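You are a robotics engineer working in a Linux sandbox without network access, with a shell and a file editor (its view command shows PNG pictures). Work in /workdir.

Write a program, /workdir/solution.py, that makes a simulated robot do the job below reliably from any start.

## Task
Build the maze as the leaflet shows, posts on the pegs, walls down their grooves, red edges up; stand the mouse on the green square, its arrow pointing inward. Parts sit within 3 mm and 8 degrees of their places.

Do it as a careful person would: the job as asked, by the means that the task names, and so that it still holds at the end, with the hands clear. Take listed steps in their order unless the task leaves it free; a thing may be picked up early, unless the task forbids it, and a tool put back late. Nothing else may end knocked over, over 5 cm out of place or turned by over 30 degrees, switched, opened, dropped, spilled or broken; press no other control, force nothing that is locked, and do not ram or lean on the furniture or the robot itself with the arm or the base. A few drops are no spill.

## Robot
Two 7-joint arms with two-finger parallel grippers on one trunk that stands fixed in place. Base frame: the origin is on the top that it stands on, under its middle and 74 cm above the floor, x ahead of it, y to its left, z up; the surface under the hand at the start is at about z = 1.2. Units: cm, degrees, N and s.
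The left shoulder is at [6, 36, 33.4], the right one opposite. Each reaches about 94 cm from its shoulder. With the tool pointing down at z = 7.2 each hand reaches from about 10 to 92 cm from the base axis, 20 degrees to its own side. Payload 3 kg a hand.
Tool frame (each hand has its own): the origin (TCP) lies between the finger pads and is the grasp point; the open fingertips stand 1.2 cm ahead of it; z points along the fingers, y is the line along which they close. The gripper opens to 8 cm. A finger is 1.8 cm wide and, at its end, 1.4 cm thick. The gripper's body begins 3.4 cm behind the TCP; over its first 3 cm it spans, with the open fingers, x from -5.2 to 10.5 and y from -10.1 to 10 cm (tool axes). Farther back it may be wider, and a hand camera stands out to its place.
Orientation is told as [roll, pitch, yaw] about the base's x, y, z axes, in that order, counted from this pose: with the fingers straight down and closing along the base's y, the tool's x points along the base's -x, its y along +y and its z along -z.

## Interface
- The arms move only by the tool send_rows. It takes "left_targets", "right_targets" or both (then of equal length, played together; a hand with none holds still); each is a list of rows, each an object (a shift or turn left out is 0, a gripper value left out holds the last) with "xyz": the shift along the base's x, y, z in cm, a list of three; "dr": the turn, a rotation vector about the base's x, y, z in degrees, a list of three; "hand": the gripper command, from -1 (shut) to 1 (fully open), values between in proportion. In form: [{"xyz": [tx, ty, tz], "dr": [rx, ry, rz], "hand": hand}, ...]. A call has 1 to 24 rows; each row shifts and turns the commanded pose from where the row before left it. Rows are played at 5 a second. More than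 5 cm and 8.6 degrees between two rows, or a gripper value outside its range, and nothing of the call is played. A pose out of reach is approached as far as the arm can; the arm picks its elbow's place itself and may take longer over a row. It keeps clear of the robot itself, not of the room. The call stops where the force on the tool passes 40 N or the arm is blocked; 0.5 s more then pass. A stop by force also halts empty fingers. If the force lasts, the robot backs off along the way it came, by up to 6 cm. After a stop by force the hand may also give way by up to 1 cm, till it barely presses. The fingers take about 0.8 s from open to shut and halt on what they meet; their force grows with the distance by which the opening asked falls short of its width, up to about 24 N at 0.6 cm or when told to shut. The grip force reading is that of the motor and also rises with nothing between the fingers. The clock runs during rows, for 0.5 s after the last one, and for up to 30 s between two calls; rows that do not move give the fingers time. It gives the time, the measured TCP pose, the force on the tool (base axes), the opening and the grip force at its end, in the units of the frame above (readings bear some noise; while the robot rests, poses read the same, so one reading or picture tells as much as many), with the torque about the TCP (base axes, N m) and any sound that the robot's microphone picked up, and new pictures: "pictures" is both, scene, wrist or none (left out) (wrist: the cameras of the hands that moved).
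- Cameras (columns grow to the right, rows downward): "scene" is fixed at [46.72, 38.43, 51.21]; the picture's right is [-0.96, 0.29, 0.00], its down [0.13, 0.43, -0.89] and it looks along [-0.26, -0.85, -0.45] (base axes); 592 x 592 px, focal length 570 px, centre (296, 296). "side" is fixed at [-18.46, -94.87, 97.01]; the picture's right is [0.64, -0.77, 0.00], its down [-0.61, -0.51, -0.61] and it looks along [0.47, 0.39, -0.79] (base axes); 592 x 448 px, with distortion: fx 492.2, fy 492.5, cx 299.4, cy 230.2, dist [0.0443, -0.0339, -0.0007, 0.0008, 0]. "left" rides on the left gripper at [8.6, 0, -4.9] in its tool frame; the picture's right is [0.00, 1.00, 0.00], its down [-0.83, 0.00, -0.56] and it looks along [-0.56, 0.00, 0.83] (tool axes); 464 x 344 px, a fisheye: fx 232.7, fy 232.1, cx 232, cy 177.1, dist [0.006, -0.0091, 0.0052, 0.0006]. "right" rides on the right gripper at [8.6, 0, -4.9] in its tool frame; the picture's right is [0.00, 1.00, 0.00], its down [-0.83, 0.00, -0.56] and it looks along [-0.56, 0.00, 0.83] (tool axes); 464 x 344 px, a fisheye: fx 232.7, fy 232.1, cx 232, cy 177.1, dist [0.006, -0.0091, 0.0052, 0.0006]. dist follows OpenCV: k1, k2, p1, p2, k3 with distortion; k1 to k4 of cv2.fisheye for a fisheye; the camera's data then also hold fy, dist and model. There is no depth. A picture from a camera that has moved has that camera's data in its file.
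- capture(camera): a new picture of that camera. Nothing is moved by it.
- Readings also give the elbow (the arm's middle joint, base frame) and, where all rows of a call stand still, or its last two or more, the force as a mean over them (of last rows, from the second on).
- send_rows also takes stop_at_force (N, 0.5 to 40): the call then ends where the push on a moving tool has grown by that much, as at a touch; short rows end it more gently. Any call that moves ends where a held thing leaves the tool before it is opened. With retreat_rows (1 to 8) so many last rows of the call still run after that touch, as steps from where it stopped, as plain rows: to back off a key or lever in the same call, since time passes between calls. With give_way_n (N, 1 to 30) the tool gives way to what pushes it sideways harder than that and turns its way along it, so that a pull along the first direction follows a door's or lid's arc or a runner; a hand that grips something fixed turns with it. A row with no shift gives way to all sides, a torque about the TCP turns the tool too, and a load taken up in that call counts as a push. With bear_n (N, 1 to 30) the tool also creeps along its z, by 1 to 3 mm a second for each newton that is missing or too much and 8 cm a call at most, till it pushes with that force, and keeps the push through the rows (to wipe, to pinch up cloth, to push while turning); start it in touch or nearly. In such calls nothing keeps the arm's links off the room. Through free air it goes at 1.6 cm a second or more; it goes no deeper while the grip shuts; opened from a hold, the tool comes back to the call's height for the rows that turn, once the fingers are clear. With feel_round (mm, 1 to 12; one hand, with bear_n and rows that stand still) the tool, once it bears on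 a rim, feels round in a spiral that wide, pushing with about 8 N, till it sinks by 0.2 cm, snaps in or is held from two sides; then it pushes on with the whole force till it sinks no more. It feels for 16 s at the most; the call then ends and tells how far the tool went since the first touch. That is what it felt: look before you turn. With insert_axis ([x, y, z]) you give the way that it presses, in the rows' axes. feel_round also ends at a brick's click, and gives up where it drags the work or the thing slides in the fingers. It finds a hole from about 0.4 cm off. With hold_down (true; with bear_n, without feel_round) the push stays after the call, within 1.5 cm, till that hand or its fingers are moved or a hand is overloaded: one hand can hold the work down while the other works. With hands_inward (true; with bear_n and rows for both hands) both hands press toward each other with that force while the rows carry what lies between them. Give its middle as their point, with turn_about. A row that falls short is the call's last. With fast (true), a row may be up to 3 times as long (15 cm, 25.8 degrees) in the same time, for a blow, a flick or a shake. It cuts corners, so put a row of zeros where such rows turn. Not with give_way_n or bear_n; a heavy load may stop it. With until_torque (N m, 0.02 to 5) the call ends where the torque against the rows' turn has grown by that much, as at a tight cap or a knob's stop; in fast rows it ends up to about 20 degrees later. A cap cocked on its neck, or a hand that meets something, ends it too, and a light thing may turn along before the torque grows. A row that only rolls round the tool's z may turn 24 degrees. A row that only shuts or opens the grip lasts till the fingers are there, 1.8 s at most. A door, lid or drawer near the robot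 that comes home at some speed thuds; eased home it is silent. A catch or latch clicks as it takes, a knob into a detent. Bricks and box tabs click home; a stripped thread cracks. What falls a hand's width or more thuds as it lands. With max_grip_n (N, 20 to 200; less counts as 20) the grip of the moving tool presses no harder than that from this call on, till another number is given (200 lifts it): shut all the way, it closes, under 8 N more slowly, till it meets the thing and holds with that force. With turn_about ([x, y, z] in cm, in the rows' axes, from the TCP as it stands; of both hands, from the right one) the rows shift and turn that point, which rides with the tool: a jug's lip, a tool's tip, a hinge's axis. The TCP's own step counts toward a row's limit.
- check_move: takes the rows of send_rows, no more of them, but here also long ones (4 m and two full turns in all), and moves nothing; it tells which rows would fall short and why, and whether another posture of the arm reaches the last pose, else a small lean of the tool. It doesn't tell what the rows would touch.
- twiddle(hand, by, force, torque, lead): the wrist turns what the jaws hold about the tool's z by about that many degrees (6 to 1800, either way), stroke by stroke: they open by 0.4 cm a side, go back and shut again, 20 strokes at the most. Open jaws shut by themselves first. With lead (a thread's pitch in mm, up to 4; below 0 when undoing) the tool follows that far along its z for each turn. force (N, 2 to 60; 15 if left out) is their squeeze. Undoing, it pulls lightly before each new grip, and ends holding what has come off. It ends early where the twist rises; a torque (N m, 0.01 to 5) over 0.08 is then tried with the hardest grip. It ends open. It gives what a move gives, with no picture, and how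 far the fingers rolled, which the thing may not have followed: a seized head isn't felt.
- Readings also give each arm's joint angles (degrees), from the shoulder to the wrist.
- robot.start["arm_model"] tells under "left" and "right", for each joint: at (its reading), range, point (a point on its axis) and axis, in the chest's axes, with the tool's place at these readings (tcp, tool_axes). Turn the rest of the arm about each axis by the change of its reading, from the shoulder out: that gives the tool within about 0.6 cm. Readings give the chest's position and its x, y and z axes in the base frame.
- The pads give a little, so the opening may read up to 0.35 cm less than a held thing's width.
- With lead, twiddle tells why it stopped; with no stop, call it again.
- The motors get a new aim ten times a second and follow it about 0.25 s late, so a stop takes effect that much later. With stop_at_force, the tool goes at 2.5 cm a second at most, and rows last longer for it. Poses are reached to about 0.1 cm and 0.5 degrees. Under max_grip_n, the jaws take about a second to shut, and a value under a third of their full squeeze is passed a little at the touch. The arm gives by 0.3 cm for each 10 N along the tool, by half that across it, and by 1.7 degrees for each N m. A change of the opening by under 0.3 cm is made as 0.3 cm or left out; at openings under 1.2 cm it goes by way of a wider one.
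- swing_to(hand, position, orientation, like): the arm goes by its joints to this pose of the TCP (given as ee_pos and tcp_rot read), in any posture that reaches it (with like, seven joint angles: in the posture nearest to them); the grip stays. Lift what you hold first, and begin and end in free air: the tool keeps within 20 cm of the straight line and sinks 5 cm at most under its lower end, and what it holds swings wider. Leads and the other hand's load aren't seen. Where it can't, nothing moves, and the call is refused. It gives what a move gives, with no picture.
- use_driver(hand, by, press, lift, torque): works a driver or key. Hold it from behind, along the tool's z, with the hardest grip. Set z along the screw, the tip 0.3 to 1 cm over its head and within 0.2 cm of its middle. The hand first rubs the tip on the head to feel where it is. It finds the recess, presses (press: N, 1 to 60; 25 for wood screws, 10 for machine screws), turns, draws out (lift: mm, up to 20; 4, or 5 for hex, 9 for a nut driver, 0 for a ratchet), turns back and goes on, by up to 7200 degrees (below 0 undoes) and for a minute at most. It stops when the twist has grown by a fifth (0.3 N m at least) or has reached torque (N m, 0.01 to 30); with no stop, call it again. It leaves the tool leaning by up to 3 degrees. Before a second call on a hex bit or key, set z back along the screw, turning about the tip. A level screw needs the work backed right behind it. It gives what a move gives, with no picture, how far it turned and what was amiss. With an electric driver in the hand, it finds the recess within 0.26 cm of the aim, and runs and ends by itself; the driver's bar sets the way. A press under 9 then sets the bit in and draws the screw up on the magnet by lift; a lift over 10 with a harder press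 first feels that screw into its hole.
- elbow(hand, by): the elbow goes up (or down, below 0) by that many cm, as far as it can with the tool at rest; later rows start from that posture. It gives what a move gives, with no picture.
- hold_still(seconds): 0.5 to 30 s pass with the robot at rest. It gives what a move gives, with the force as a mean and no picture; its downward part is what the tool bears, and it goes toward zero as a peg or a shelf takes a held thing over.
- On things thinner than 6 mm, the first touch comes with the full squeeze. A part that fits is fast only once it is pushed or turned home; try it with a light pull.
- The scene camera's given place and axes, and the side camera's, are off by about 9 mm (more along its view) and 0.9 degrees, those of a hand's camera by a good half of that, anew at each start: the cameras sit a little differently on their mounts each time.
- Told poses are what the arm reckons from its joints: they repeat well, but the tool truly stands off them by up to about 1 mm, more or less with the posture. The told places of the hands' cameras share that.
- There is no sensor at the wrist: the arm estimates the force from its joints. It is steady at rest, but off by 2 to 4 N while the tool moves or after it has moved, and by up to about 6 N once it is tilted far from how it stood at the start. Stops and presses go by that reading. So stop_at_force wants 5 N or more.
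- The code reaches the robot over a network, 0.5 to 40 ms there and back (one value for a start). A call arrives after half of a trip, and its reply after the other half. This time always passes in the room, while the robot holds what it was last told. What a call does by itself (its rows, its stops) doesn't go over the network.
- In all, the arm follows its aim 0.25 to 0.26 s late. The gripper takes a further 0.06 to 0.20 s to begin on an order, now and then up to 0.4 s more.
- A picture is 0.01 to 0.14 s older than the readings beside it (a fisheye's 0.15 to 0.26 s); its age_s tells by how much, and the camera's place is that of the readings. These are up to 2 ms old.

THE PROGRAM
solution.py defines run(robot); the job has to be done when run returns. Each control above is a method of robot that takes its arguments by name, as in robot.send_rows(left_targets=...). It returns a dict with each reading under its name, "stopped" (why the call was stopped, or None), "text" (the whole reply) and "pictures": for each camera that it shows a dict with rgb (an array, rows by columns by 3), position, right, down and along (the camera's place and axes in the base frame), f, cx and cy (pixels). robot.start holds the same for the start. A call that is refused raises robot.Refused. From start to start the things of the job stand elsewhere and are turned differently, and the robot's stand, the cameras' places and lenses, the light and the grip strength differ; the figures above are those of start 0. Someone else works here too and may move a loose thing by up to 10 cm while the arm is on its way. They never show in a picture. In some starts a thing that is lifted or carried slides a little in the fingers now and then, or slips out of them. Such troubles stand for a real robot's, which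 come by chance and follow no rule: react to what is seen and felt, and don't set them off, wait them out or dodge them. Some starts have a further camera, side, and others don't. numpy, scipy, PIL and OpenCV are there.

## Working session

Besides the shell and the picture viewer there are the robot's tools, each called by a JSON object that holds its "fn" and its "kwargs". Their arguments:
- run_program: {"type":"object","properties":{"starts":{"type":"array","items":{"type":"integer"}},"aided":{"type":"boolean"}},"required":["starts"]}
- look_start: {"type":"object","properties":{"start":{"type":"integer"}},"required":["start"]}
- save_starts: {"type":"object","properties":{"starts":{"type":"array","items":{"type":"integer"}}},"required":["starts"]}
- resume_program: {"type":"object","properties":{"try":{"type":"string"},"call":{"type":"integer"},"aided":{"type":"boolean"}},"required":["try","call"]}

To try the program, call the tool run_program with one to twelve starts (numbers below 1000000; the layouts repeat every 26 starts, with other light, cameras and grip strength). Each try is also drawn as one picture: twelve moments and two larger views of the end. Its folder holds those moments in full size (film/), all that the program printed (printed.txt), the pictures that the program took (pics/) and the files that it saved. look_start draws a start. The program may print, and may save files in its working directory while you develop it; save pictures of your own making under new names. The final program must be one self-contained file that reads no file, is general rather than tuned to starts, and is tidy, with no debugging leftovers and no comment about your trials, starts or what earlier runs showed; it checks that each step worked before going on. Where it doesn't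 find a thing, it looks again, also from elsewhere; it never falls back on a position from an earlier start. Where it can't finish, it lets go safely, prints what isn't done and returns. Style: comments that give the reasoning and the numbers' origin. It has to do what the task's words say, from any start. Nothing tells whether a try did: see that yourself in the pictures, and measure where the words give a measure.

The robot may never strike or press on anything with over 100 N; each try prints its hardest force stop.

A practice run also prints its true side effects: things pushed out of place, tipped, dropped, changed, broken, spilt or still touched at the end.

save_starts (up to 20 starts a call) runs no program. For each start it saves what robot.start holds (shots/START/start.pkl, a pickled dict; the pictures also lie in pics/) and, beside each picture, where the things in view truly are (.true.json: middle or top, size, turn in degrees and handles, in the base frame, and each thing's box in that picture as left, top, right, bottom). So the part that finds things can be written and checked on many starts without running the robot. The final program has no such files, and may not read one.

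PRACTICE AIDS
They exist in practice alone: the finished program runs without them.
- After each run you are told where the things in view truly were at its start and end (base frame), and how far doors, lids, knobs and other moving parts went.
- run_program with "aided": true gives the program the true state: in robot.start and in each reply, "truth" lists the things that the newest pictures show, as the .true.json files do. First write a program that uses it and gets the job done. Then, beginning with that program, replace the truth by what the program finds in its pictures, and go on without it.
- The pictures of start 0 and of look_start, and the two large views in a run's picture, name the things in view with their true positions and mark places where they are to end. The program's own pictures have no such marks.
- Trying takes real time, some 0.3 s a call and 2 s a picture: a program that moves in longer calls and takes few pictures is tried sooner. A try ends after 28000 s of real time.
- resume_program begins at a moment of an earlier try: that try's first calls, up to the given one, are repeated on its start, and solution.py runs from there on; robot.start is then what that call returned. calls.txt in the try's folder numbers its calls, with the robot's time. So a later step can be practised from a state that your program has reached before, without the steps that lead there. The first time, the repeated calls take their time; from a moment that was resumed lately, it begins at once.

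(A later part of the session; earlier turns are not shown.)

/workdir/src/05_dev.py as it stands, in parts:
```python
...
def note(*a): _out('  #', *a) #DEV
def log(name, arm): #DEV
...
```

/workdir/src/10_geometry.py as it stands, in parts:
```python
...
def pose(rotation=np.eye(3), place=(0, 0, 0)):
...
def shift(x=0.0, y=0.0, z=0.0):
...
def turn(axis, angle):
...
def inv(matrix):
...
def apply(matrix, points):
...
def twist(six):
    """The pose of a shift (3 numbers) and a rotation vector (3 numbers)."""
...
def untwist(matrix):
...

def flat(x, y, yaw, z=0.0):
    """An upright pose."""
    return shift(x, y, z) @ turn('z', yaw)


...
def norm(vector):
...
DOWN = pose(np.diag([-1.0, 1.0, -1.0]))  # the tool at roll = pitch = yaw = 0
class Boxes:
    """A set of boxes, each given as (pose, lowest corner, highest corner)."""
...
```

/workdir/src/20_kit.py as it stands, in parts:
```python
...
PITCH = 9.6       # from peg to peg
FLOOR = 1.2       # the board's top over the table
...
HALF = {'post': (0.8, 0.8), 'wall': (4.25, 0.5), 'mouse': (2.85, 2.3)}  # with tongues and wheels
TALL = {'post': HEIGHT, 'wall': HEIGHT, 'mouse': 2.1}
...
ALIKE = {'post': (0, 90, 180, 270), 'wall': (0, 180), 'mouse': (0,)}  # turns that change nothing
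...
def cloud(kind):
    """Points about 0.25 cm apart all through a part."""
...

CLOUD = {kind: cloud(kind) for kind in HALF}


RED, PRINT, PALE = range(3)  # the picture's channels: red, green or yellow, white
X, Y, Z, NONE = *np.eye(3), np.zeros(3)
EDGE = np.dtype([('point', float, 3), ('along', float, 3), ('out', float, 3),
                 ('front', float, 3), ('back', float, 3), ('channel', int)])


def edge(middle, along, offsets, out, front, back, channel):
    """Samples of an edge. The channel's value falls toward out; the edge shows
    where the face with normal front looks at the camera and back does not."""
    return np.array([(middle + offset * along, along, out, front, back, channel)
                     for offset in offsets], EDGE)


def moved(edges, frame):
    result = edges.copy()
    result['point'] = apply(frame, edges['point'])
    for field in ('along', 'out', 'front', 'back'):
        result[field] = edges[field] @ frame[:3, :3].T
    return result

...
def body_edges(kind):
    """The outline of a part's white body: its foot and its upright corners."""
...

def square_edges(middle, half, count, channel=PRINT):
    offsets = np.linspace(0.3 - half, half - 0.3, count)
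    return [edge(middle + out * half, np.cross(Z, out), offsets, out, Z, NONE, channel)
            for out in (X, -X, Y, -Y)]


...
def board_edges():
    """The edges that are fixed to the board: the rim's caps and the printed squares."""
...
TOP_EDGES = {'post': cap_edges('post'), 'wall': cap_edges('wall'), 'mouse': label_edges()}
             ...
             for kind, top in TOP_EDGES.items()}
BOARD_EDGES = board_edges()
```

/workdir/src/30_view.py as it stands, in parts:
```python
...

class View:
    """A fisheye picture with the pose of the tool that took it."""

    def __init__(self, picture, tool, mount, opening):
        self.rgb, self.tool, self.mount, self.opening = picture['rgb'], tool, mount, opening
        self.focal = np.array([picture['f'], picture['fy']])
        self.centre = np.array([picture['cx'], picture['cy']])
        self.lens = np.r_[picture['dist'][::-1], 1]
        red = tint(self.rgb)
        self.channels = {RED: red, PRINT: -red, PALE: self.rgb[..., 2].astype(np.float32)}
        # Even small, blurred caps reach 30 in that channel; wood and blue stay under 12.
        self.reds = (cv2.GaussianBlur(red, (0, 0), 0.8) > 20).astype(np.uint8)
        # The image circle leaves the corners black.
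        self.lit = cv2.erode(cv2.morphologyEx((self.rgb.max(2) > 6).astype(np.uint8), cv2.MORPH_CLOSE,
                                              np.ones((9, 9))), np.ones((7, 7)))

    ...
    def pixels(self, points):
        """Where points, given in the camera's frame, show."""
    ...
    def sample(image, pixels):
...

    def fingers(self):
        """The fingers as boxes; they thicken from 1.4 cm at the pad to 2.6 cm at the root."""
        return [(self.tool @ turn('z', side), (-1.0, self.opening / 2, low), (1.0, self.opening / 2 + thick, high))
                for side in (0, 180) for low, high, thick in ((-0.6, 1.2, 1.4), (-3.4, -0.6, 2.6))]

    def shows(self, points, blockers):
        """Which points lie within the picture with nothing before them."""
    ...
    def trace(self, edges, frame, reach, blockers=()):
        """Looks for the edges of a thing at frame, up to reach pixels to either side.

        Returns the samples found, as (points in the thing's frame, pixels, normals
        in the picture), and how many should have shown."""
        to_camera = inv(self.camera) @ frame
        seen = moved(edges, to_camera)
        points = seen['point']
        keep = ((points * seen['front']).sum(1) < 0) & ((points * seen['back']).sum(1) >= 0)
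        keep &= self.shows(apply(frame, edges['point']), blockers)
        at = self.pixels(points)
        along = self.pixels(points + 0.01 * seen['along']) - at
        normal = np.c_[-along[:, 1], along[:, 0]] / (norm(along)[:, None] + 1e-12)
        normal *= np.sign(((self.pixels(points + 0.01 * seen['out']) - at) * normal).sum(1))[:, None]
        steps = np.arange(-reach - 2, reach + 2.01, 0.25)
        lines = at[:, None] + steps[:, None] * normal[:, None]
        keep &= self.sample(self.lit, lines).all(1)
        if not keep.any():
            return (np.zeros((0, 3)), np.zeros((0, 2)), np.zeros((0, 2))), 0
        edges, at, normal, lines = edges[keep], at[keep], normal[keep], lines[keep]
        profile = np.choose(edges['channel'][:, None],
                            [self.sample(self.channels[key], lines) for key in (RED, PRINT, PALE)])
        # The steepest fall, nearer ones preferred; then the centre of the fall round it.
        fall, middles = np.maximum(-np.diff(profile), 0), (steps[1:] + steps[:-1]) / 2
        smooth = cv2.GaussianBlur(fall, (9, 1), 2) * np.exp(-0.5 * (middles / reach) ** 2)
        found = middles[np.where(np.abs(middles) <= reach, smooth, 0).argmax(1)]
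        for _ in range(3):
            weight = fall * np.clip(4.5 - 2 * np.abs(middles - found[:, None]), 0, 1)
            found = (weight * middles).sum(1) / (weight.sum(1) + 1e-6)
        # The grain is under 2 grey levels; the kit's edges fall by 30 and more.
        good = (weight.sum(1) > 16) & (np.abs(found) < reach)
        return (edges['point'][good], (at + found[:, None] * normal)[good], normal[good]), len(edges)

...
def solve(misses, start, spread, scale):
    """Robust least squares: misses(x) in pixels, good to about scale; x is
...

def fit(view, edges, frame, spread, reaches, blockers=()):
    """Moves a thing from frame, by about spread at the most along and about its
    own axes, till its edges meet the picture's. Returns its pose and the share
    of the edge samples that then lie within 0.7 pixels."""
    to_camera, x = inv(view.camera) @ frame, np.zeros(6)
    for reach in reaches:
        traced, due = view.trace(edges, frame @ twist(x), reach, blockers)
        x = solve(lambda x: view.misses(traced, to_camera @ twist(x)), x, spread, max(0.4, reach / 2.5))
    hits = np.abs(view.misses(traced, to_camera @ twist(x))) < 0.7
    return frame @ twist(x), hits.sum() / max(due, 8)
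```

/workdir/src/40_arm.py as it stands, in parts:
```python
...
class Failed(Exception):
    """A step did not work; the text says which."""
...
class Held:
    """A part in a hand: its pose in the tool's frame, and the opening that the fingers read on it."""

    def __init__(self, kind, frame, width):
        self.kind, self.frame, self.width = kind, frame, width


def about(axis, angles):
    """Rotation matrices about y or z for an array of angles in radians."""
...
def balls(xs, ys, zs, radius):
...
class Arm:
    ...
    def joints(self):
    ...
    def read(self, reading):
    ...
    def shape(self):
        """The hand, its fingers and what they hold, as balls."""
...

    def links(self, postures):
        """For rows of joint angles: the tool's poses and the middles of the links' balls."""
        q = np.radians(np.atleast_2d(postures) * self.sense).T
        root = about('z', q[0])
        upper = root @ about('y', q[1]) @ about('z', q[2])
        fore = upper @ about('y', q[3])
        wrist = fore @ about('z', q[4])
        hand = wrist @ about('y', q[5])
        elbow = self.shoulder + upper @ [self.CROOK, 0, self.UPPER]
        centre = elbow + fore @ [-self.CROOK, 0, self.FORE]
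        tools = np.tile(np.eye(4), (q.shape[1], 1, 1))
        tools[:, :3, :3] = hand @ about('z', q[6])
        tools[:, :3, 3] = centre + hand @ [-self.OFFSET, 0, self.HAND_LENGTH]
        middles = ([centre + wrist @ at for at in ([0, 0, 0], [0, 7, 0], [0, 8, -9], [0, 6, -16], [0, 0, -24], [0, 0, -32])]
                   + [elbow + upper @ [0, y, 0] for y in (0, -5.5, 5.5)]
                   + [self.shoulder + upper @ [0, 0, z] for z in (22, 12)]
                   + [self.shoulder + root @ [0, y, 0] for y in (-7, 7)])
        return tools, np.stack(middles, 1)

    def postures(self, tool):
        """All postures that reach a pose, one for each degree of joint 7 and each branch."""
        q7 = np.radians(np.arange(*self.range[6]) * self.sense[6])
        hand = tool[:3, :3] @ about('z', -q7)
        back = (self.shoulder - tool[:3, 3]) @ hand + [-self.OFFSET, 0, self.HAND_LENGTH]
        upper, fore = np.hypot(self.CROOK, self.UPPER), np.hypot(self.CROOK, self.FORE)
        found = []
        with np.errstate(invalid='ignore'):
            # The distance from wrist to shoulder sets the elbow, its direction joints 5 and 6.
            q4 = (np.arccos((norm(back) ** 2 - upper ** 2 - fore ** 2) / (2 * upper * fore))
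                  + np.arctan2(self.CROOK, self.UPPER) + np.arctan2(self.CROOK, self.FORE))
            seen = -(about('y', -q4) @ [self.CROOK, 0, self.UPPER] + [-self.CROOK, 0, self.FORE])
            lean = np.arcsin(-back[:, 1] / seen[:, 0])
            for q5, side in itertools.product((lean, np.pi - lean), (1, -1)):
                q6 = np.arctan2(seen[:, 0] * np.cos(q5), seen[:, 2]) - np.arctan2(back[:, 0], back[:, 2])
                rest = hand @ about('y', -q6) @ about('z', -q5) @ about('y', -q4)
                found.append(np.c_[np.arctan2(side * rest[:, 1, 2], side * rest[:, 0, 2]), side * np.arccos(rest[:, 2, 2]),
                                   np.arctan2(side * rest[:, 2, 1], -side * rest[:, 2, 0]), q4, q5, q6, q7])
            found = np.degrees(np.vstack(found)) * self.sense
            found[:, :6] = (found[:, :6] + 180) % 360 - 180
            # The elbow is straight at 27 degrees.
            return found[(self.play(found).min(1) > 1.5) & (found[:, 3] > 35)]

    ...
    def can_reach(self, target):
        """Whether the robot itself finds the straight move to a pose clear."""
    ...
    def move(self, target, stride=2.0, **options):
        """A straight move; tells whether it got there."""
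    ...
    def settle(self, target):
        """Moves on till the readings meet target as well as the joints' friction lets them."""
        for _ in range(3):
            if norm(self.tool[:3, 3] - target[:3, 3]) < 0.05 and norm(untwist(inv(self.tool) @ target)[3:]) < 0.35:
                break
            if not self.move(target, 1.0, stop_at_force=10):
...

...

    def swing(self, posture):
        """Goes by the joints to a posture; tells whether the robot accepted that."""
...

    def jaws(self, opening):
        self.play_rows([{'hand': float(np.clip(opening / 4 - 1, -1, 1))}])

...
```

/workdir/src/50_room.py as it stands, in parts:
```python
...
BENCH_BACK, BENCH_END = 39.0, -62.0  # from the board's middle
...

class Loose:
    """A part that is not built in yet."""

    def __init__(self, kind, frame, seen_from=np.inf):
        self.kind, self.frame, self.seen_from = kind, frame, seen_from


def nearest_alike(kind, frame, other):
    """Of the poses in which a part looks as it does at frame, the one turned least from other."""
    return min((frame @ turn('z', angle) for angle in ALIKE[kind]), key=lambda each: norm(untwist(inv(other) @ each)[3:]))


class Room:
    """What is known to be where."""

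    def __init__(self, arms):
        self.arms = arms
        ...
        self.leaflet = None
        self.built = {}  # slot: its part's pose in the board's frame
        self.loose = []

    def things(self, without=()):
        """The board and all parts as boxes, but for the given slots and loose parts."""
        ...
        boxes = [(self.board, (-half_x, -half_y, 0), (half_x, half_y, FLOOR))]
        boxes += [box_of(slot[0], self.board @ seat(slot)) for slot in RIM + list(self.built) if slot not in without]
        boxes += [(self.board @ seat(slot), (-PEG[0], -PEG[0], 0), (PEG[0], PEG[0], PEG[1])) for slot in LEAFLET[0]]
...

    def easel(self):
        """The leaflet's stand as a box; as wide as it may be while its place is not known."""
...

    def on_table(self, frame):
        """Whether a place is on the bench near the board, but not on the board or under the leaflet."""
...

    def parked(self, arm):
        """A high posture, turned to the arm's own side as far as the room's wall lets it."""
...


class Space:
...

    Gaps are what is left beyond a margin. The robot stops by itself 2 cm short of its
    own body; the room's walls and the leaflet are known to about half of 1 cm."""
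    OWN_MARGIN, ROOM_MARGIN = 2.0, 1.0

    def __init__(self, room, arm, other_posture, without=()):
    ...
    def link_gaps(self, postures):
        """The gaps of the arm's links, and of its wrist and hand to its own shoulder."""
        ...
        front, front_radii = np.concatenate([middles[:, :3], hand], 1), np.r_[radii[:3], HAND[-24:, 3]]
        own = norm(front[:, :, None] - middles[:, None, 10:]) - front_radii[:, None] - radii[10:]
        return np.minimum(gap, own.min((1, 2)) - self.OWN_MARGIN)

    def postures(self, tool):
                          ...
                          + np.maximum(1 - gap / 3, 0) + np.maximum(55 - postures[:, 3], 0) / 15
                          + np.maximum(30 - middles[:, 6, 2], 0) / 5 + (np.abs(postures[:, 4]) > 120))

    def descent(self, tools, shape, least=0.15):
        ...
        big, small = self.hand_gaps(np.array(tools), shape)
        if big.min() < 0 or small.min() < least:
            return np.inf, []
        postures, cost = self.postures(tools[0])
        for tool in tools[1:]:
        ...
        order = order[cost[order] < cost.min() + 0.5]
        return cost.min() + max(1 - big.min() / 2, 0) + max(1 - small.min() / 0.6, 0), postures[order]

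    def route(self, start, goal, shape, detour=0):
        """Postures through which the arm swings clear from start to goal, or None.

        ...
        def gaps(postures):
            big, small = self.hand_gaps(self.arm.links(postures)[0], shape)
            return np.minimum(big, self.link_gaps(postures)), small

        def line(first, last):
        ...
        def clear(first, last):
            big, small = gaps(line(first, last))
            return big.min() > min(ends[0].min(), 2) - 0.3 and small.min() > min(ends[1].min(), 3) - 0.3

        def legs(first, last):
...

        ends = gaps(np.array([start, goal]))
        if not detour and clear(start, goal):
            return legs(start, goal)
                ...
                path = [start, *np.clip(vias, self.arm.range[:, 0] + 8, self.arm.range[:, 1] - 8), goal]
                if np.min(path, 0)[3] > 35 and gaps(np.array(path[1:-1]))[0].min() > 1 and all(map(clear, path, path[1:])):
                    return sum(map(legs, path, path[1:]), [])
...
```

```bash
cd /workdir; cp -r src dev/src_v1; python - <<'E'
import re
def sub(p,a,b,n=1):
    s=open(p).read(); assert s.count(a)>=1,(p,a); open(p,'w').write(s.replace(a,b) if n==0 else s.replace(a,b,n))

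# ---- geometry
sub('src/10_geometry.py','''def flat(x, y, yaw, z=0.0):''','''def angle_between(first, second):
    return norm(untwist(inv(first) @ second)[3:])


def flat(x, y, yaw, z=0.0):''')

# ---- kit
sub('src/20_kit.py','''CLOUD = {kind: cloud(kind) for kind in HALF}

''','''CLOUD = {kind: cloud(kind) for kind in HALF}
X, Y, Z, NONE = *np.eye(3), np.zeros(3)


def middle_of(kind, frame):
    return apply(frame, TALL[kind] / 2 * Z)


def nearest_alike(kind, frame, other):
    """Of the poses in which a part looks as it does at frame, the one turned least from other."""
    return min((frame @ turn('z', angle) for angle in ALIKE[kind]), key=lambda each: angle_between(each, other))


def laid_flat(kind, frame, floor=0.0):
    """The nearest pose in which a part rests squarely on a floor; a wall does not stand on its tongue."""
    normals = [sign * axis for axis in (X, Y, Z)[kind == 'wall':] for sign in (1, -1)]
    up = max((frame[:3, :3] @ normal for normal in normals), key=lambda normal: normal[2])
    level = pose(Rotation.align_vectors([Z], [up])[0].as_matrix() @ frame[:3, :3])
    x, y, _ = middle_of(kind, frame) - middle_of(kind, level)
    return shift(x, y, floor - apply(level, CLOUD[kind])[:, 2].min()) @ level

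''')
sub('src/20_kit.py','''RED, PRINT, PALE = range(3)  # the picture's channels: red, green or yellow, white
X, Y, Z, NONE = *np.eye(3), np.zeros(3)
''','''# What falls across an edge: redness, green or yellow, whiteness; or the shade changes either way.
RED, PRINT, PALE, SHADE = range(4)
''')
sub('src/20_kit.py','''def square_edges(''','''def shade_edges(kind):
    """The same edges for a part that lies anyhow: they show as soon as one of their two faces does."""
    edges = body_edges(kind)
    edges['channel'] = SHADE
    foot = edges[edges['back'].any(1) == 0]
    foot['front'], foot['back'] = -Z, foot['front'].copy()
    corners = edges[edges['back'].any(1) & (edges['front'][:, 1] != 0)]
    edges['back'][edges['front'][:, 1] != 0] = NONE
    return np.concatenate([edges, foot])


def square_edges(''')
sub('src/20_kit.py','''    corners = edges[edges['back'].any(1) & (edges['front'][:, 1] != 0)]
''','')
sub('src/20_kit.py','''BOARD_EDGES = board_edges()''','''FALLEN_EDGES = {kind: np.concatenate([TOP_EDGES[kind], shade_edges(kind)]) for kind in ('post', 'wall')}
BOARD_EDGES = board_edges()''')

# ---- view
sub('src/30_view.py','''    def fingers(self):
        """The fingers as boxes; they thicken from 1.4 cm at the pad to 2.6 cm at the root."""
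        return [(self.tool @ turn('z', side), (-1.0, self.opening / 2, low), (1.0, self.opening / 2 + thick, high))
                for side in (0, 180) for low, high, thick in ((-0.6, 1.2, 1.4), (-3.4, -0.6, 2.6))]

''','''    def fingers(self):
        return finger_boxes(self.tool, self.opening)

''')
sub('src/30_view.py','''class View:''','''def finger_boxes(tool, opening):
    """The fingers thicken from 1.4 cm at the pad to 2.6 cm at the root."""
    return [(tool @ turn('z', side), (-1.0, opening / 2, low), (1.0, opening / 2 + thick, high))
            for side in (0, 180) for low, high, thick in ((-0.6, 1.2, 1.4), (-3.4, -0.6, 2.6))]


class View:''')
sub('src/30_view.py',"self.channels = {RED: red, PRINT: -red, PALE: self.rgb[..., 2].astype(np.float32)}",
"blue = self.rgb[..., 2].astype(np.float32)\n        self.channels = {RED: red, PRINT: -red, PALE: blue, SHADE: blue}")
sub('src/30_view.py',"""        keep = ((points * seen['front']).sum(1) < 0) & ((points * seen['back']).sum(1) >= 0)
""","""        # A white face seen edge on, within 7 degrees, is too thin to show.
        grazing = 0.12 * norm(points) * (edges['channel'] >= PALE)
        keep = ((points * seen['front']).sum(1) < -grazing) & ((points * seen['back']).sum(1) >= 0)
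""")
sub('src/30_view.py',"""        profile = np.choose(edges['channel'][:, None],
                            [self.sample(self.channels[key], lines) for key in (RED, PRINT, PALE)])
        # The steepest fall, nearer ones preferred; then the centre of the fall round it.
        fall, middles = np.maximum(-np.diff(profile), 0), (steps[1:] + steps[:-1]) / 2
""","""        channel = edges['channel'][:, None]
        change = np.diff(np.choose(channel, [self.sample(image, lines) for image in self.channels.values()]))
        # The steepest fall, nearer ones preferred; then the centre of the fall round it.
        fall, middles = np.where(channel == SHADE, np.abs(change), np.maximum(-change, 0)), (steps[1:] + steps[:-1]) / 2
""")
s=open('src/30_view.py').read()
s=s[:s.index('def fit(view')]+'''def fit(views, edges, frame, spread, reaches, blockers=()):
    """Moves a thing from frame, by about spread at the most along and about its
    own axes, till its edges meet the pictures'. Returns its pose and the share
    of the edge samples that then lie within 0.7 pixels."""
    def misses(x):
        return np.concatenate([view.misses(traced, inv(view.camera) @ frame @ twist(x))
                               for view, (traced, _) in zip(views, traces)])

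    x = np.zeros(6)
    for reach in reaches:
        traces = [view.trace(edges, frame @ twist(x), reach, blockers) for view in views]
        x = solve(misses, x, spread, max(0.4, reach / 2.5))
    return frame @ twist(x), (np.abs(misses(x)) < 0.7).sum() / max(sum(due for _, due in traces), 8)
'''
open('src/30_view.py','w').write(s)
for p in ('src/60_sight.py','src/70_survey.py','src/90_work.py'):
    s=open(p).read(); open(p,'w').write(re.sub(r'\bfit\(view,','fit([view],',s))

# ---- arm
sub('src/40_arm.py','''    """A part in a hand: its pose in the tool's frame, and the opening that the fingers read on it."""

    def __init__(self, kind, frame, width):
        self.kind, self.frame, self.width = kind, frame, width
''','''    """A part in a hand: the grip, the opening that the fingers read on it, and its pose in
    the tool's frame, both as expected and as last seen."""

    def __init__(self, grip, width):
        self.kind, self.grip, self.width = grip.kind, grip, width
        self.expected = self.frame = inv(grip.holding)
''')
s=open('src/40_arm.py').read()
a=s.index('    def links(self'); b=s.index('    def postures(self')
s=s[:a]+'''    def chain(self, postures):
        """For rows of joint angles: how five links are turned, where elbow and wrist are, and the tool's poses."""
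        q = np.radians(np.atleast_2d(postures) * self.sense).T
        root = about('z', q[0])
        upper = root @ about('y', q[1]) @ about('z', q[2])
        fore = upper @ about('y', q[3])
        wrist = fore @ about('z', q[4])
        hand = wrist @ about('y', q[5])
        elbow = self.shoulder + upper @ [self.CROOK, 0, self.UPPER]
        centre = elbow + fore @ [-self.CROOK, 0, self.FORE]
        tools = np.tile(np.eye(4), (q.shape[1], 1, 1))
        tools[:, :3, :3] = hand @ about('z', q[6])
        tools[:, :3, 3] = centre + hand @ [-self.OFFSET, 0, self.HAND_LENGTH]
        return root, upper, fore, wrist, hand, elbow, centre, tools

    def links(self, postures):
        """For rows of joint angles: the tool's poses and the middles of the links' balls."""
        root, upper, _, wrist, _, elbow, centre, tools = self.chain(postures)
        middles = ([centre + wrist @ at for at in ([0, 0, 0], [0, 7, 0], [0, 8, -9], [0, 6, -16], [0, 0, -24], [0, 0, -32])]
                   + [elbow + upper @ [0, y, 0] for y in (0, -5.5, 5.5)]
                   + [self.shoulder + upper @ [0, 0, z] for z in (22, 12)]
                   + [self.shoulder + root @ [0, y, 0] for y in (-7, 7)])
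        return tools, np.stack(middles, 1)

    def freedom(self, postures):
        """The Jacobian's least singular value, in m and radians. Under about 0.05 the
        joints have to race for a small move, and the robot refuses to carry things."""
        root, upper, fore, wrist, hand, elbow, centre, tools = self.chain(postures)
        axes = np.stack([root @ Z, root @ Y, upper @ Z, upper @ Y, fore @ Z, wrist @ Y, hand @ Z], 1)
        tcp = tools[:, :3, 3]
        levers = np.stack([tcp - point for point in [self.shoulder] * 3 + [elbow, centre, centre, tcp]], 1)
        jacobian = np.concatenate([np.cross(axes, levers) / 100, axes], -1)
        return np.sqrt(np.abs(np.linalg.eigvalsh(jacobian.transpose(0, 2, 1) @ jacobian)[:, 0]))

'''+s[b:]
a=s.index('    def swing(self'); b=s.index('    def jaws(self')
s=s[:a]+'''    def swing(self, posture, halvings=3):
        """Goes by the joints to a posture; tells whether it got there. The robot takes
        the halves of many a swing that it refuses whole, and the shortest as straight moves."""
        tool = self.links(posture)[0][0]
        angles = Rotation.from_matrix((tool @ DOWN)[:3, :3]).as_euler('xyz', degrees=True)
        try:
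            self.read(self.robot.swing_to(hand=self.side, position=tool[:3, 3].tolist(),
                                          orientation=angles.tolist(), like=list(map(float, posture))))
        except self.robot.Refused:
            note('REFUSED swing', self.side, self.joints.round().tolist(), np.round(posture).tolist(), tool[:3, 3].round(1), angles.round(), halvings) #DEV
            if halvings:
                return self.swing((self.joints + posture) / 2, halvings - 1) and self.swing(posture, halvings - 1)
            return self.can_reach(tool) and self.move(tool)
        log('swing(%d)' % np.abs(posture - self.joints).max(), self) #DEV
        if self.reading['stopped'] or norm(self.tool[:3, 3] - tool[:3, 3]) > 1:
            raise Failed(f'the {self.side} arm was stopped in a swing: {self.reading["stopped"]}')
        return True

'''+s[b:]
s=s.replace("norm(untwist(inv(self.tool) @ target)[3:]) < 0.35","angle_between(self.tool, target) < 0.35")
open('src/40_arm.py','w').write(s)

# ---- room
s=open('src/50_room.py').read()
a=s.index('class Loose:'); b=s.index('class Room:')
s=s[:a]+'''class Loose:
    """A part that is not built in yet, and from how far it was seen."""

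    def __init__(self, kind, frame, seen_from=np.inf):
        self.kind, self.frame, self.seen_from = kind, frame, seen_from

    @property
    def upright(self):
        return self.frame[2, 2] > 0.998

    @property
    def middle(self):
        return middle_of(self.kind, self.frame)


'''+s[b:]
s=s.replace('''        self.built = {}  # slot: its part's pose in the board's frame
        self.loose = []
''','''        self.built = []    # slots
        self.loose = []
        self.mishaps = []  # (arm, the tool's pose at which something went wrong)
''').replace('RIM + list(self.built)','RIM + self.built')
a=s.index('    def on_table(self'); b=s.index('    def parked(self')
s=s[:a]+'''    def on_board(self, point):
        x, y, _ = apply(inv(self.board), point)
        return abs(x) < 1.5 * PITCH + 1.3 and abs(y) < 2 * PITCH + 1.3

    def on_table(self, point):
        """Whether a place is on the bench near the board, but not on the board or under the leaflet."""
        x, y, _ = apply(inv(self.board), point)
        under_leaflet = Boxes([self.easel()]).distance(np.r_[point[:2], 1]) < 0
        return -45 < x < BENCH_BACK and BENCH_END < y < -BENCH_END and not self.on_board(point) and not under_leaflet

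    def floor(self, point):
        return FLOOR * self.on_board(point)

'''+s[b:]
s=s.replace('''    Gaps are what is left beyond a margin. The robot stops by itself 2 cm short of its
    own body; the room's walls and the leaflet are known to about half of 1 cm."""
    OWN_MARGIN, ROOM_MARGIN = 2.0, 1.0
''','''    Gaps are what is left beyond a margin. The robot stops by itself 2 cm short of its own
    body, and keeps a wrist 5.5 cm farther from the other arm than that; the room's walls and
    the leaflet are known to about half of 1 cm."""
    OWN_MARGIN, WRIST_MARGIN, ROOM_MARGIN = 2.0, 5.5, 1.0
''')
s=s.replace('''        own = norm(front[:, :, None] - middles[:, None, 10:]) - front_radii[:, None] - radii[10:]
        return np.minimum(gap, own.min((1, 2)) - self.OWN_MARGIN)
''','''        own = (norm(front[:, :, None] - middles[:, None, 10:]) - front_radii[:, None] - radii[10:]).min((1, 2))
        other = (norm(middles[:, :1] - self.other[0]) - self.other[1]).min(1) - radii[0] - self.WRIST_MARGIN
        return np.minimum(gap, np.minimum(own, other) - self.OWN_MARGIN)
''')
s=s.replace('''                          + np.maximum(30 - middles[:, 6, 2], 0) / 5 + (np.abs(postures[:, 4]) > 120))
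''','''                          + np.maximum(30 - middles[:, 6, 2], 0) / 5 + np.maximum(2 - self.arm.freedom(postures) / 0.04, 0)
                          + 1.5 * (np.abs(postures[:, 4]) > 100))

    def distrust(self, tool):
        """The cost of going again to where something went wrong; twice the very same is enough."""
        cost = 0
        for arm, old in self.room.mishaps:
            distance, angle = norm(old[:3, 3] - tool[:3, 3]), angle_between(old, tool)
            if arm is self.arm and distance < 4 and angle < 40:
                cost += 3 if distance < 1 and angle < 8 else 0.5
        return cost if cost < 6 else np.inf
''')
s=s.replace('''        if big.min() < 0 or small.min() < least:
            return np.inf, []
''','''        if big.min() < 0 or small.min() < least or self.distrust(tools[0]) == np.inf:
            return np.inf, []
''')
s=s.replace('''        return cost.min() + max(1 - big.min() / 2, 0) + max(1 - small.min() / 0.6, 0), postures[order]
''','''        return cost.min() + max(1 - big.min() / 2, 0) + max(1 - small.min() / 0.6, 0) + self.distrust(tools[0]), postures[order]
''')
s=s.replace("    def route(self, start, goal, shape, detour=0):","    def route(self, start, goal, shape, detour, freedom):")
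s=s.replace('''            return np.minimum(big, self.link_gaps(postures)), small
''','''            return np.array([np.minimum(big, self.link_gaps(postures)), small, self.arm.freedom(postures)]).min(1)
''')
s=s.replace('''            big, small = gaps(line(first, last))
            return big.min() > min(ends[0].min(), 2) - 0.3 and small.min() > min(ends[1].min(), 3) - 0.3
''','''            return (gaps(line(first, last)) > least).all()
''')
s=s.replace('''        ends = gaps(np.array([start, goal]))
''','''        least = np.minimum(gaps(np.array([start, goal])), (2, 3, freedom)) - (0.3, 0.3, 0.005)
''')
s=s.replace("gaps(np.array(path[1:-1]))[0].min() > 1 and","(gaps(np.array(path[1:-1])) > least).all() and")
open('src/50_room.py','w').write(s)
E
sed -n 95,130p src/20_kit.py
```

```text
RED, PRINT, PALE, SHADE = range(4)
EDGE = np.dtype([('point', float, 3), ('along', float, 3), ('out', float, 3),
                 ('front', float, 3), ('back', float, 3), ('channel', int)])


def edge(middle, along, offsets, out, front, back, channel):
    """Samples of an edge. The channel's value falls toward out; the edge shows
    where the face with normal front looks at the camera and back does not."""
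    return np.array([(middle + offset * along, along, out, front, back, channel)
                     for offset in offsets], EDGE)


def moved(edges, frame):
    result = edges.copy()
    result['point'] = apply(frame, edges['point'])
    for field in ('along', 'out', 'front', 'back'):
        result[field] = edges[field] @ frame[:3, :3].T
    return result


def sides(kind):
    """A part's four sides: normal, direction, distance, and where to sample
    them, clear of the corners, the grooves and the tongues."""
    for sign in (1, -1):
        if kind == 'post':
            legs = (-0.62, -0.5, -0.38, 0.38, 0.5, 0.62)
            yield sign * X, Y, HALF[kind][0], legs
            yield sign * Y, X, HALF[kind][1], legs
        else:
            yield sign * X, Y, WALL_BODY, (-0.36, -0.3, 0.3, 0.36)
            yield sign * Y, X, HALF[kind][1], np.linspace(-3.6, 3.6, 13)


def cap_edges(kind):
    """The outline of a part's red cap."""
    edges = []
```

```bash
cd /workdir && wc -l src/*.py && cat src/00* src/05* src/10* src/20*
```

```text
   20 src/05_dev.py
   95 src/10_geometry.py
  198 src/20_kit.py
  166 src/30_view.py
  248 src/40_arm.py
  216 src/50_room.py
  110 src/60_sight.py
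  203 src/70_survey.py
  202 src/80_plan.py
  179 src/90_work.py
 1637 total
import pickle as _pickle, time as _time #DEV
_N=[0]; _T0=_time.process_time(); _F=[] #DEV
def _out(*a): #DEV
    if not _F: _F.append(open('log.txt','w')) #DEV
    print(*a, file=_F[0], flush=True) #DEV
def note(*a): _out('  #', *a) #DEV
def log(name, arm): #DEV
    r, s = arm.reading, arm.side #DEV
    _out(f"    {r['t']:.1f} {s[0]} {name} {r[s+'_ee_pos']} {r[s+'_tcp_rot']} F{r[s+'_wrist_force']} w{r[s+'_grip_width']} g{r[s+'_finger_force']} j{[round(x) for x in r[s+'_joint angles']]}", ('STOP ' + r['stopped'][:230]) if r['stopped'] else '') #DEV
    if any(w in r['text'] for w in ('thud', 'click', 'crack', 'microphone', 'sound', 'heard')): _out('    TEXT', r['text'][-300:].replace('\n', ' | '), [k for k in r if 'right' not in k and 'left' not in k]) #DEV
def keep(view, picture, arm): #DEV
    _N[0] += 1 #DEV
    _pickle.dump({'pic': picture, 'tool': view.tool, 'mount': view.mount, 'opening': view.opening, 'side': arm.side, 'held': arm.held and (arm.held.kind, arm.held.frame), 'reading': {k: v for k, v in arm.reading.items() if k != 'pictures'}}, open(f'v{_N[0]:03d}.pkl', 'wb')) #DEV
    _out(f'  # view v{_N[0]:03d} cpu {_time.process_time()-_T0:.0f}') #DEV
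import faulthandler as _fh, signal as _sig #DEV
_W=open('watchdog.txt','w') if __name__!='devlib' else None #DEV
_fh.dump_traceback_later(2700, exit=True, file=_W) #DEV
def _cpu(*a): raise RuntimeError('cpu watchdog') #DEV
try: _sig.signal(_sig.SIGPROF,_cpu); _sig.setitimer(_sig.ITIMER_PROF,900) #DEV
except Exception as _e: print('no cpu watchdog',_e) #DEV
import functools
import itertools

import cv2
import numpy as np
from scipy.optimize import least_squares
from scipy.spatial.transform import Rotation


# ---------------------------------------------------------------------------
# Poses: 4 x 4 matrices; lengths in cm, angles in degrees
# ---------------------------------------------------------------------------

def pose(rotation=np.eye(3), place=(0, 0, 0)):
    matrix = np.eye(4)
    matrix[:3, :3], matrix[:3, 3] = rotation, place
    return matrix


def shift(x=0.0, y=0.0, z=0.0):
    return pose(place=(x, y, z))


def turn(axis, angle):
    return pose(Rotation.from_euler(axis, angle, degrees=True).as_matrix())


def inv(matrix):
    return pose(matrix[:3, :3].T, -matrix[:3, :3].T @ matrix[:3, 3])


def apply(matrix, points):
    return np.asarray(points, float) @ matrix[:3, :3].T + matrix[:3, 3]


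def twist(six):
    """The pose of a shift (3 numbers) and a rotation vector (3 numbers)."""
    return pose(Rotation.from_rotvec(six[3:], degrees=True).as_matrix(), six[:3])


def untwist(matrix):
    return np.r_[matrix[:3, 3], Rotation.from_matrix(matrix[:3, :3]).as_rotvec(degrees=True)]


def angle_between(first, second):
    return norm(untwist(inv(first) @ second)[3:])


def flat(x, y, yaw, z=0.0):
    """An upright pose."""
    return shift(x, y, z) @ turn('z', yaw)


def yaw_of(matrix):
    return np.degrees(np.arctan2(matrix[1, 0], matrix[0, 0]))


def norm(vector):
    return np.linalg.norm(vector, axis=-1)


def apart(first, second):
    """The level distance between two poses."""
    return norm(first[:2, 3] - second[:2, 3])


DOWN = pose(np.diag([-1.0, 1.0, -1.0]))  # the tool at roll = pitch = yaw = 0


class Boxes:
    """A set of boxes, each given as (pose, lowest corner, highest corner)."""

    def __init__(self, boxes):
        self.list = list(boxes)
        frames = [inv(frame @ pose(place=np.add(low, high) / 2)) for frame, low, high in self.list]
        self.frames = np.reshape(frames, (-1, 4, 4))
        self.half = np.reshape([np.subtract(high, low) / 2 for _, low, high in self.list], (-1, 3))

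    def _local(self, points):
        stacked = points @ self.frames[:, :3, :3].reshape(-1, 3).T
        return stacked.reshape(points.shape[:-1] + (len(self.list), 3)) + self.frames[:, :3, 3]

    def distance(self, points):
        """From each point to the nearest box (below 0 inside one)."""
        beyond = np.abs(self._local(points)) - self.half
        signed = norm(np.maximum(beyond, 0)) + np.minimum(beyond.max(-1), 0)
        return signed.min(-1, initial=np.inf)

    def hide(self, eye, points, grow):
        """Which points lie behind a box; a box that holds the point itself does not count."""
        start, end, half = self._local(eye), self._local(points), self.half + grow
        with np.errstate(divide='ignore', invalid='ignore'):
            first, second = (-half - start) / (end - start), (half - start) / (end - start)
        enter, leave = np.minimum(first, second).max(-1), np.maximum(first, second).min(-1)
        return ((enter < leave) & (leave > 0) & (leave < 1)).any(-1)


# ---------------------------------------------------------------------------
# The kit, as measured in calibrated close-ups
# ---------------------------------------------------------------------------
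# A part's frame lies in the middle of its foot, z up, x along a wall or along
# the mouse's arrow. The board's frame lies on the table under its middle, with
# x away from the open side.

PITCH = 9.6       # from peg to peg
FLOOR = 1.2       # the board's top over the table
HEIGHT = 3.6      # of posts and walls
PEG = (0.25, 2.2)  # half width, height
CAP = 0.16        # how far the red reaches down the sides
HALF = {'post': (0.8, 0.8), 'wall': (4.25, 0.5), 'mouse': (2.85, 2.3)}  # with tongues and wheels
TALL = {'post': HEIGHT, 'wall': HEIGHT, 'mouse': 2.1}
WALL_BODY = 3.9   # half length of a wall without its tongues
SQUARE = 3.9      # half side of the green and of the chequered square
# The block between the mouse's wheels bears a white label with the arrow.
BLOCK_AT, BLOCK_HALF = -1.47, 1.18
ARROW = [(-2.25, -0.25), (-1.65, -0.25), (-1.65, -0.72), (-0.8, 0), (-1.65, 0.72), (-1.65, 0.25), (-2.25, 0.25)]
ALIKE = {'post': (0, 90, 180, 270), 'wall': (0, 180), 'mouse': (0,)}  # turns that change nothing

# The leaflet's steps 2 to 6. A node is (column, row), counted as in its plan
# "from above": column 0 to 4 from the left, row 0 to 3 from the open side.
LEAFLET = [
    [('post', (column, row)) for row in (2, 1) for column in (1, 2, 3)],
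    [('wall', (3, 2), (3, 3)), ('wall', (2, 2), (3, 2)), ('wall', (2, 1), (2, 2))],
    [('wall', (1, 1), (1, 2)), ('wall', (1, 0), (1, 1)), ('wall', (3, 1), (4, 1))],
    [('wall', (1, 0), (2, 0)), ('wall', (2, 0), (3, 0)), ('wall', (3, 0), (4, 0))],
    [('mouse', (0.5, 0.5))],
]
# What its step 1 shows as standing already: the rim's posts and three of its sides.
RIM = ([('post', (column, row)) for column in range(5) for row in range(4)
        if column in (0, 4) or row in (0, 3)]
       + [('wall', (column, 3), (column + 1, 3)) for column in range(4)]
       + [('wall', (column, row), (column, row + 1)) for column in (0, 4) for row in range(3)])
GREEN_CELL, CHEQUERED_CELL = (0.5, 0.5), (3.5, 2.5)


def node(column, row):
    return np.array([(row - 1.5) * PITCH, (2 - column) * PITCH, FLOOR])


def seat(slot):
    """Where the part of a slot stands, in the board's frame."""
    ends = [node(*end) for end in slot[1:]]
    along = ends[-1] - ends[0]
    return pose(place=np.mean(ends, 0)) @ turn('z', np.degrees(np.arctan2(along[1], along[0])))


def box_of(kind, frame):
    half_x, half_y = HALF[kind]
    return frame, (-half_x, -half_y, 0), (half_x, half_y, TALL[kind])


def solids(kind, frame):
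    """A part as boxes; the mouse's are its circuit board with the chips, and its block with the wheels."""
    if kind != 'mouse':
        return [box_of(kind, frame)]
    half_x, half_y = HALF[kind]
    return [(frame, (-half_x, -2, 0), (half_x, 2, 0.7)),
            (frame, (BLOCK_AT - BLOCK_HALF, -half_y, 0), (BLOCK_AT + BLOCK_HALF, half_y, TALL[kind]))]


def cloud(kind):
    """Points about 0.25 cm apart all through a part."""
    return np.vstack([list(itertools.product(*(np.linspace(a, b, int((b - a) / 0.25) + 2) for a, b in zip(low, high))))
                      for _, low, high in solids(kind, np.eye(4))])


CLOUD = {kind: cloud(kind) for kind in HALF}
X, Y, Z, NONE = *np.eye(3), np.zeros(3)


def middle_of(kind, frame):
    return apply(frame, TALL[kind] / 2 * Z)


def nearest_alike(kind, frame, other):
    """Of the poses in which a part looks as it does at frame, the one turned least from other."""
    return min((frame @ turn('z', angle) for angle in ALIKE[kind]), key=lambda each: angle_between(each, other))


def laid_flat(kind, frame, floor=0.0):
    """The nearest pose in which a part rests squarely on a floor; a wall does not stand on its tongue."""
    normals = [sign * axis for axis in (X, Y, Z)[kind == 'wall':] for sign in (1, -1)]
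    up = max((frame[:3, :3] @ normal for normal in normals), key=lambda normal: normal[2])
    level = pose(Rotation.align_vectors([Z], [up])[0].as_matrix() @ frame[:3, :3])
    x, y, _ = middle_of(kind, frame) - middle_of(kind, level)
    return shift(x, y, floor - apply(level, CLOUD[kind])[:, 2].min()) @ level


# What falls across an edge: redness, green or yellow, whiteness; or the shade changes either way.
RED, PRINT, PALE, SHADE = range(4)
EDGE = np.dtype([('point', float, 3), ('along', float, 3), ('out', float, 3),
                 ('front', float, 3), ('back', float, 3), ('channel', int)])


def edge(middle, along, offsets, out, front, back, channel):
    """Samples of an edge. The channel's value falls toward out; the edge shows
    where the face with normal front looks at the camera and back does not."""
    return np.array([(middle + offset * along, along, out, front, back, channel)
                     for offset in offsets], EDGE)


def moved(edges, frame):
    result = edges.copy()
    result['point'] = apply(frame, edges['point'])
    for field in ('along', 'out', 'front', 'back'):
        result[field] = edges[field] @ frame[:3, :3].T
    return result


def sides(kind):
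    """A part's four sides: normal, direction, distance, and where to sample
    them, clear of the corners, the grooves and the tongues."""
    for sign in (1, -1):
        if kind == 'post':
            legs = (-0.62, -0.5, -0.38, 0.38, 0.5, 0.62)
            yield sign * X, Y, HALF[kind][0], legs
            yield sign * Y, X, HALF[kind][1], legs
        else:
            yield sign * X, Y, WALL_BODY, (-0.36, -0.3, 0.3, 0.36)
            yield sign * Y, X, HALF[kind][1], np.linspace(-3.6, 3.6, 13)


def cap_edges(kind):
    """The outline of a part's red cap."""
    edges = []
    for normal, along, reach, offsets in sides(kind):
        top = normal * reach + HEIGHT * Z
        edges.append(edge(top, along, offsets, normal + Z, Z, normal, RED))
        edges.append(edge(top - CAP * Z, along, offsets, normal - Z, normal, NONE, RED))
    return np.concatenate(edges)


def body_edges(kind):
    """The outline of a part's white body: its foot and its upright corners."""
    edges = []
    for normal, along, reach, offsets in sides(kind):
        edges.append(edge(normal * reach, along, offsets, normal - Z, normal, NONE, PALE))
        width = WALL_BODY if kind == 'wall' and along is X else HALF[kind][1]
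        for side in (along, -along):
            edges.append(edge(normal * reach + side * width, Z, np.linspace(0.3, 3.0, 7),
                              normal + side, normal, side, PALE))
    return np.concatenate(edges)


def shade_edges(kind):
    """The same edges for a part that lies anyhow: they show as soon as one of their two faces does."""
    edges = body_edges(kind)
    edges['channel'] = SHADE
    foot = edges[edges['back'].any(1) == 0]
    foot['front'], foot['back'] = -Z, foot['front'].copy()
    edges['back'][edges['front'][:, 1] != 0] = NONE
    return np.concatenate([edges, foot])


def square_edges(middle, half, count, channel=PRINT):
    offsets = np.linspace(0.3 - half, half - 0.3, count)
    return [edge(middle + out * half, np.cross(Z, out), offsets, out, Z, NONE, channel)
            for out in (X, -X, Y, -Y)]


def label_edges():
    """The outlines of the mouse's label and of its arrow."""
    top = TALL['mouse'] * Z
    edges = square_edges(BLOCK_AT * X + top, BLOCK_HALF, 7, PALE)
    corners = np.c_[ARROW, np.zeros(len(ARROW))] + top
    for first, second in zip(corners, np.roll(corners, -1, 0)):
        length = norm(second - first)
        along = (second - first) / length
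        offsets = (-0.2, 0, 0.2) if length > 1 else (0,)
        edges.append(edge((first + second) / 2, along, offsets, np.cross(along, Z), Z, NONE, RED))
    return np.concatenate(edges)


def board_edges():
    """The edges that are fixed to the board: the rim's caps and the printed squares."""
    edges = []
    for slot in RIM:
        cap = moved(cap_edges(slot[0]), seat(slot))
        neighbours = Boxes(box_of(other[0], seat(other)) for other in RIM if other != slot)
        edges.append(cap[neighbours.distance(cap['point']) > 0.11])
    edges += square_edges(node(*GREEN_CELL), SQUARE, 12)
    for i, j in itertools.product(range(4), repeat=2):
        if (i + j) % 2 == 0:
            middle = node(*CHEQUERED_CELL) + np.array([i - 1.5, j - 1.5, 0]) * SQUARE / 2
            edges += square_edges(middle, SQUARE / 4, 3)
    return np.concatenate(edges)


TOP_EDGES = {'post': cap_edges('post'), 'wall': cap_edges('wall'), 'mouse': label_edges()}
ALL_EDGES = {kind: top if kind == 'mouse' else np.concatenate([top, body_edges(kind)])
             for kind, top in TOP_EDGES.items()}
FALLEN_EDGES = {kind: np.concatenate([TOP_EDGES[kind], shade_edges(kind)]) for kind in ('post', 'wall')}
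BOARD_EDGES = board_edges()cat: 'src/00*': No such file or directory
```

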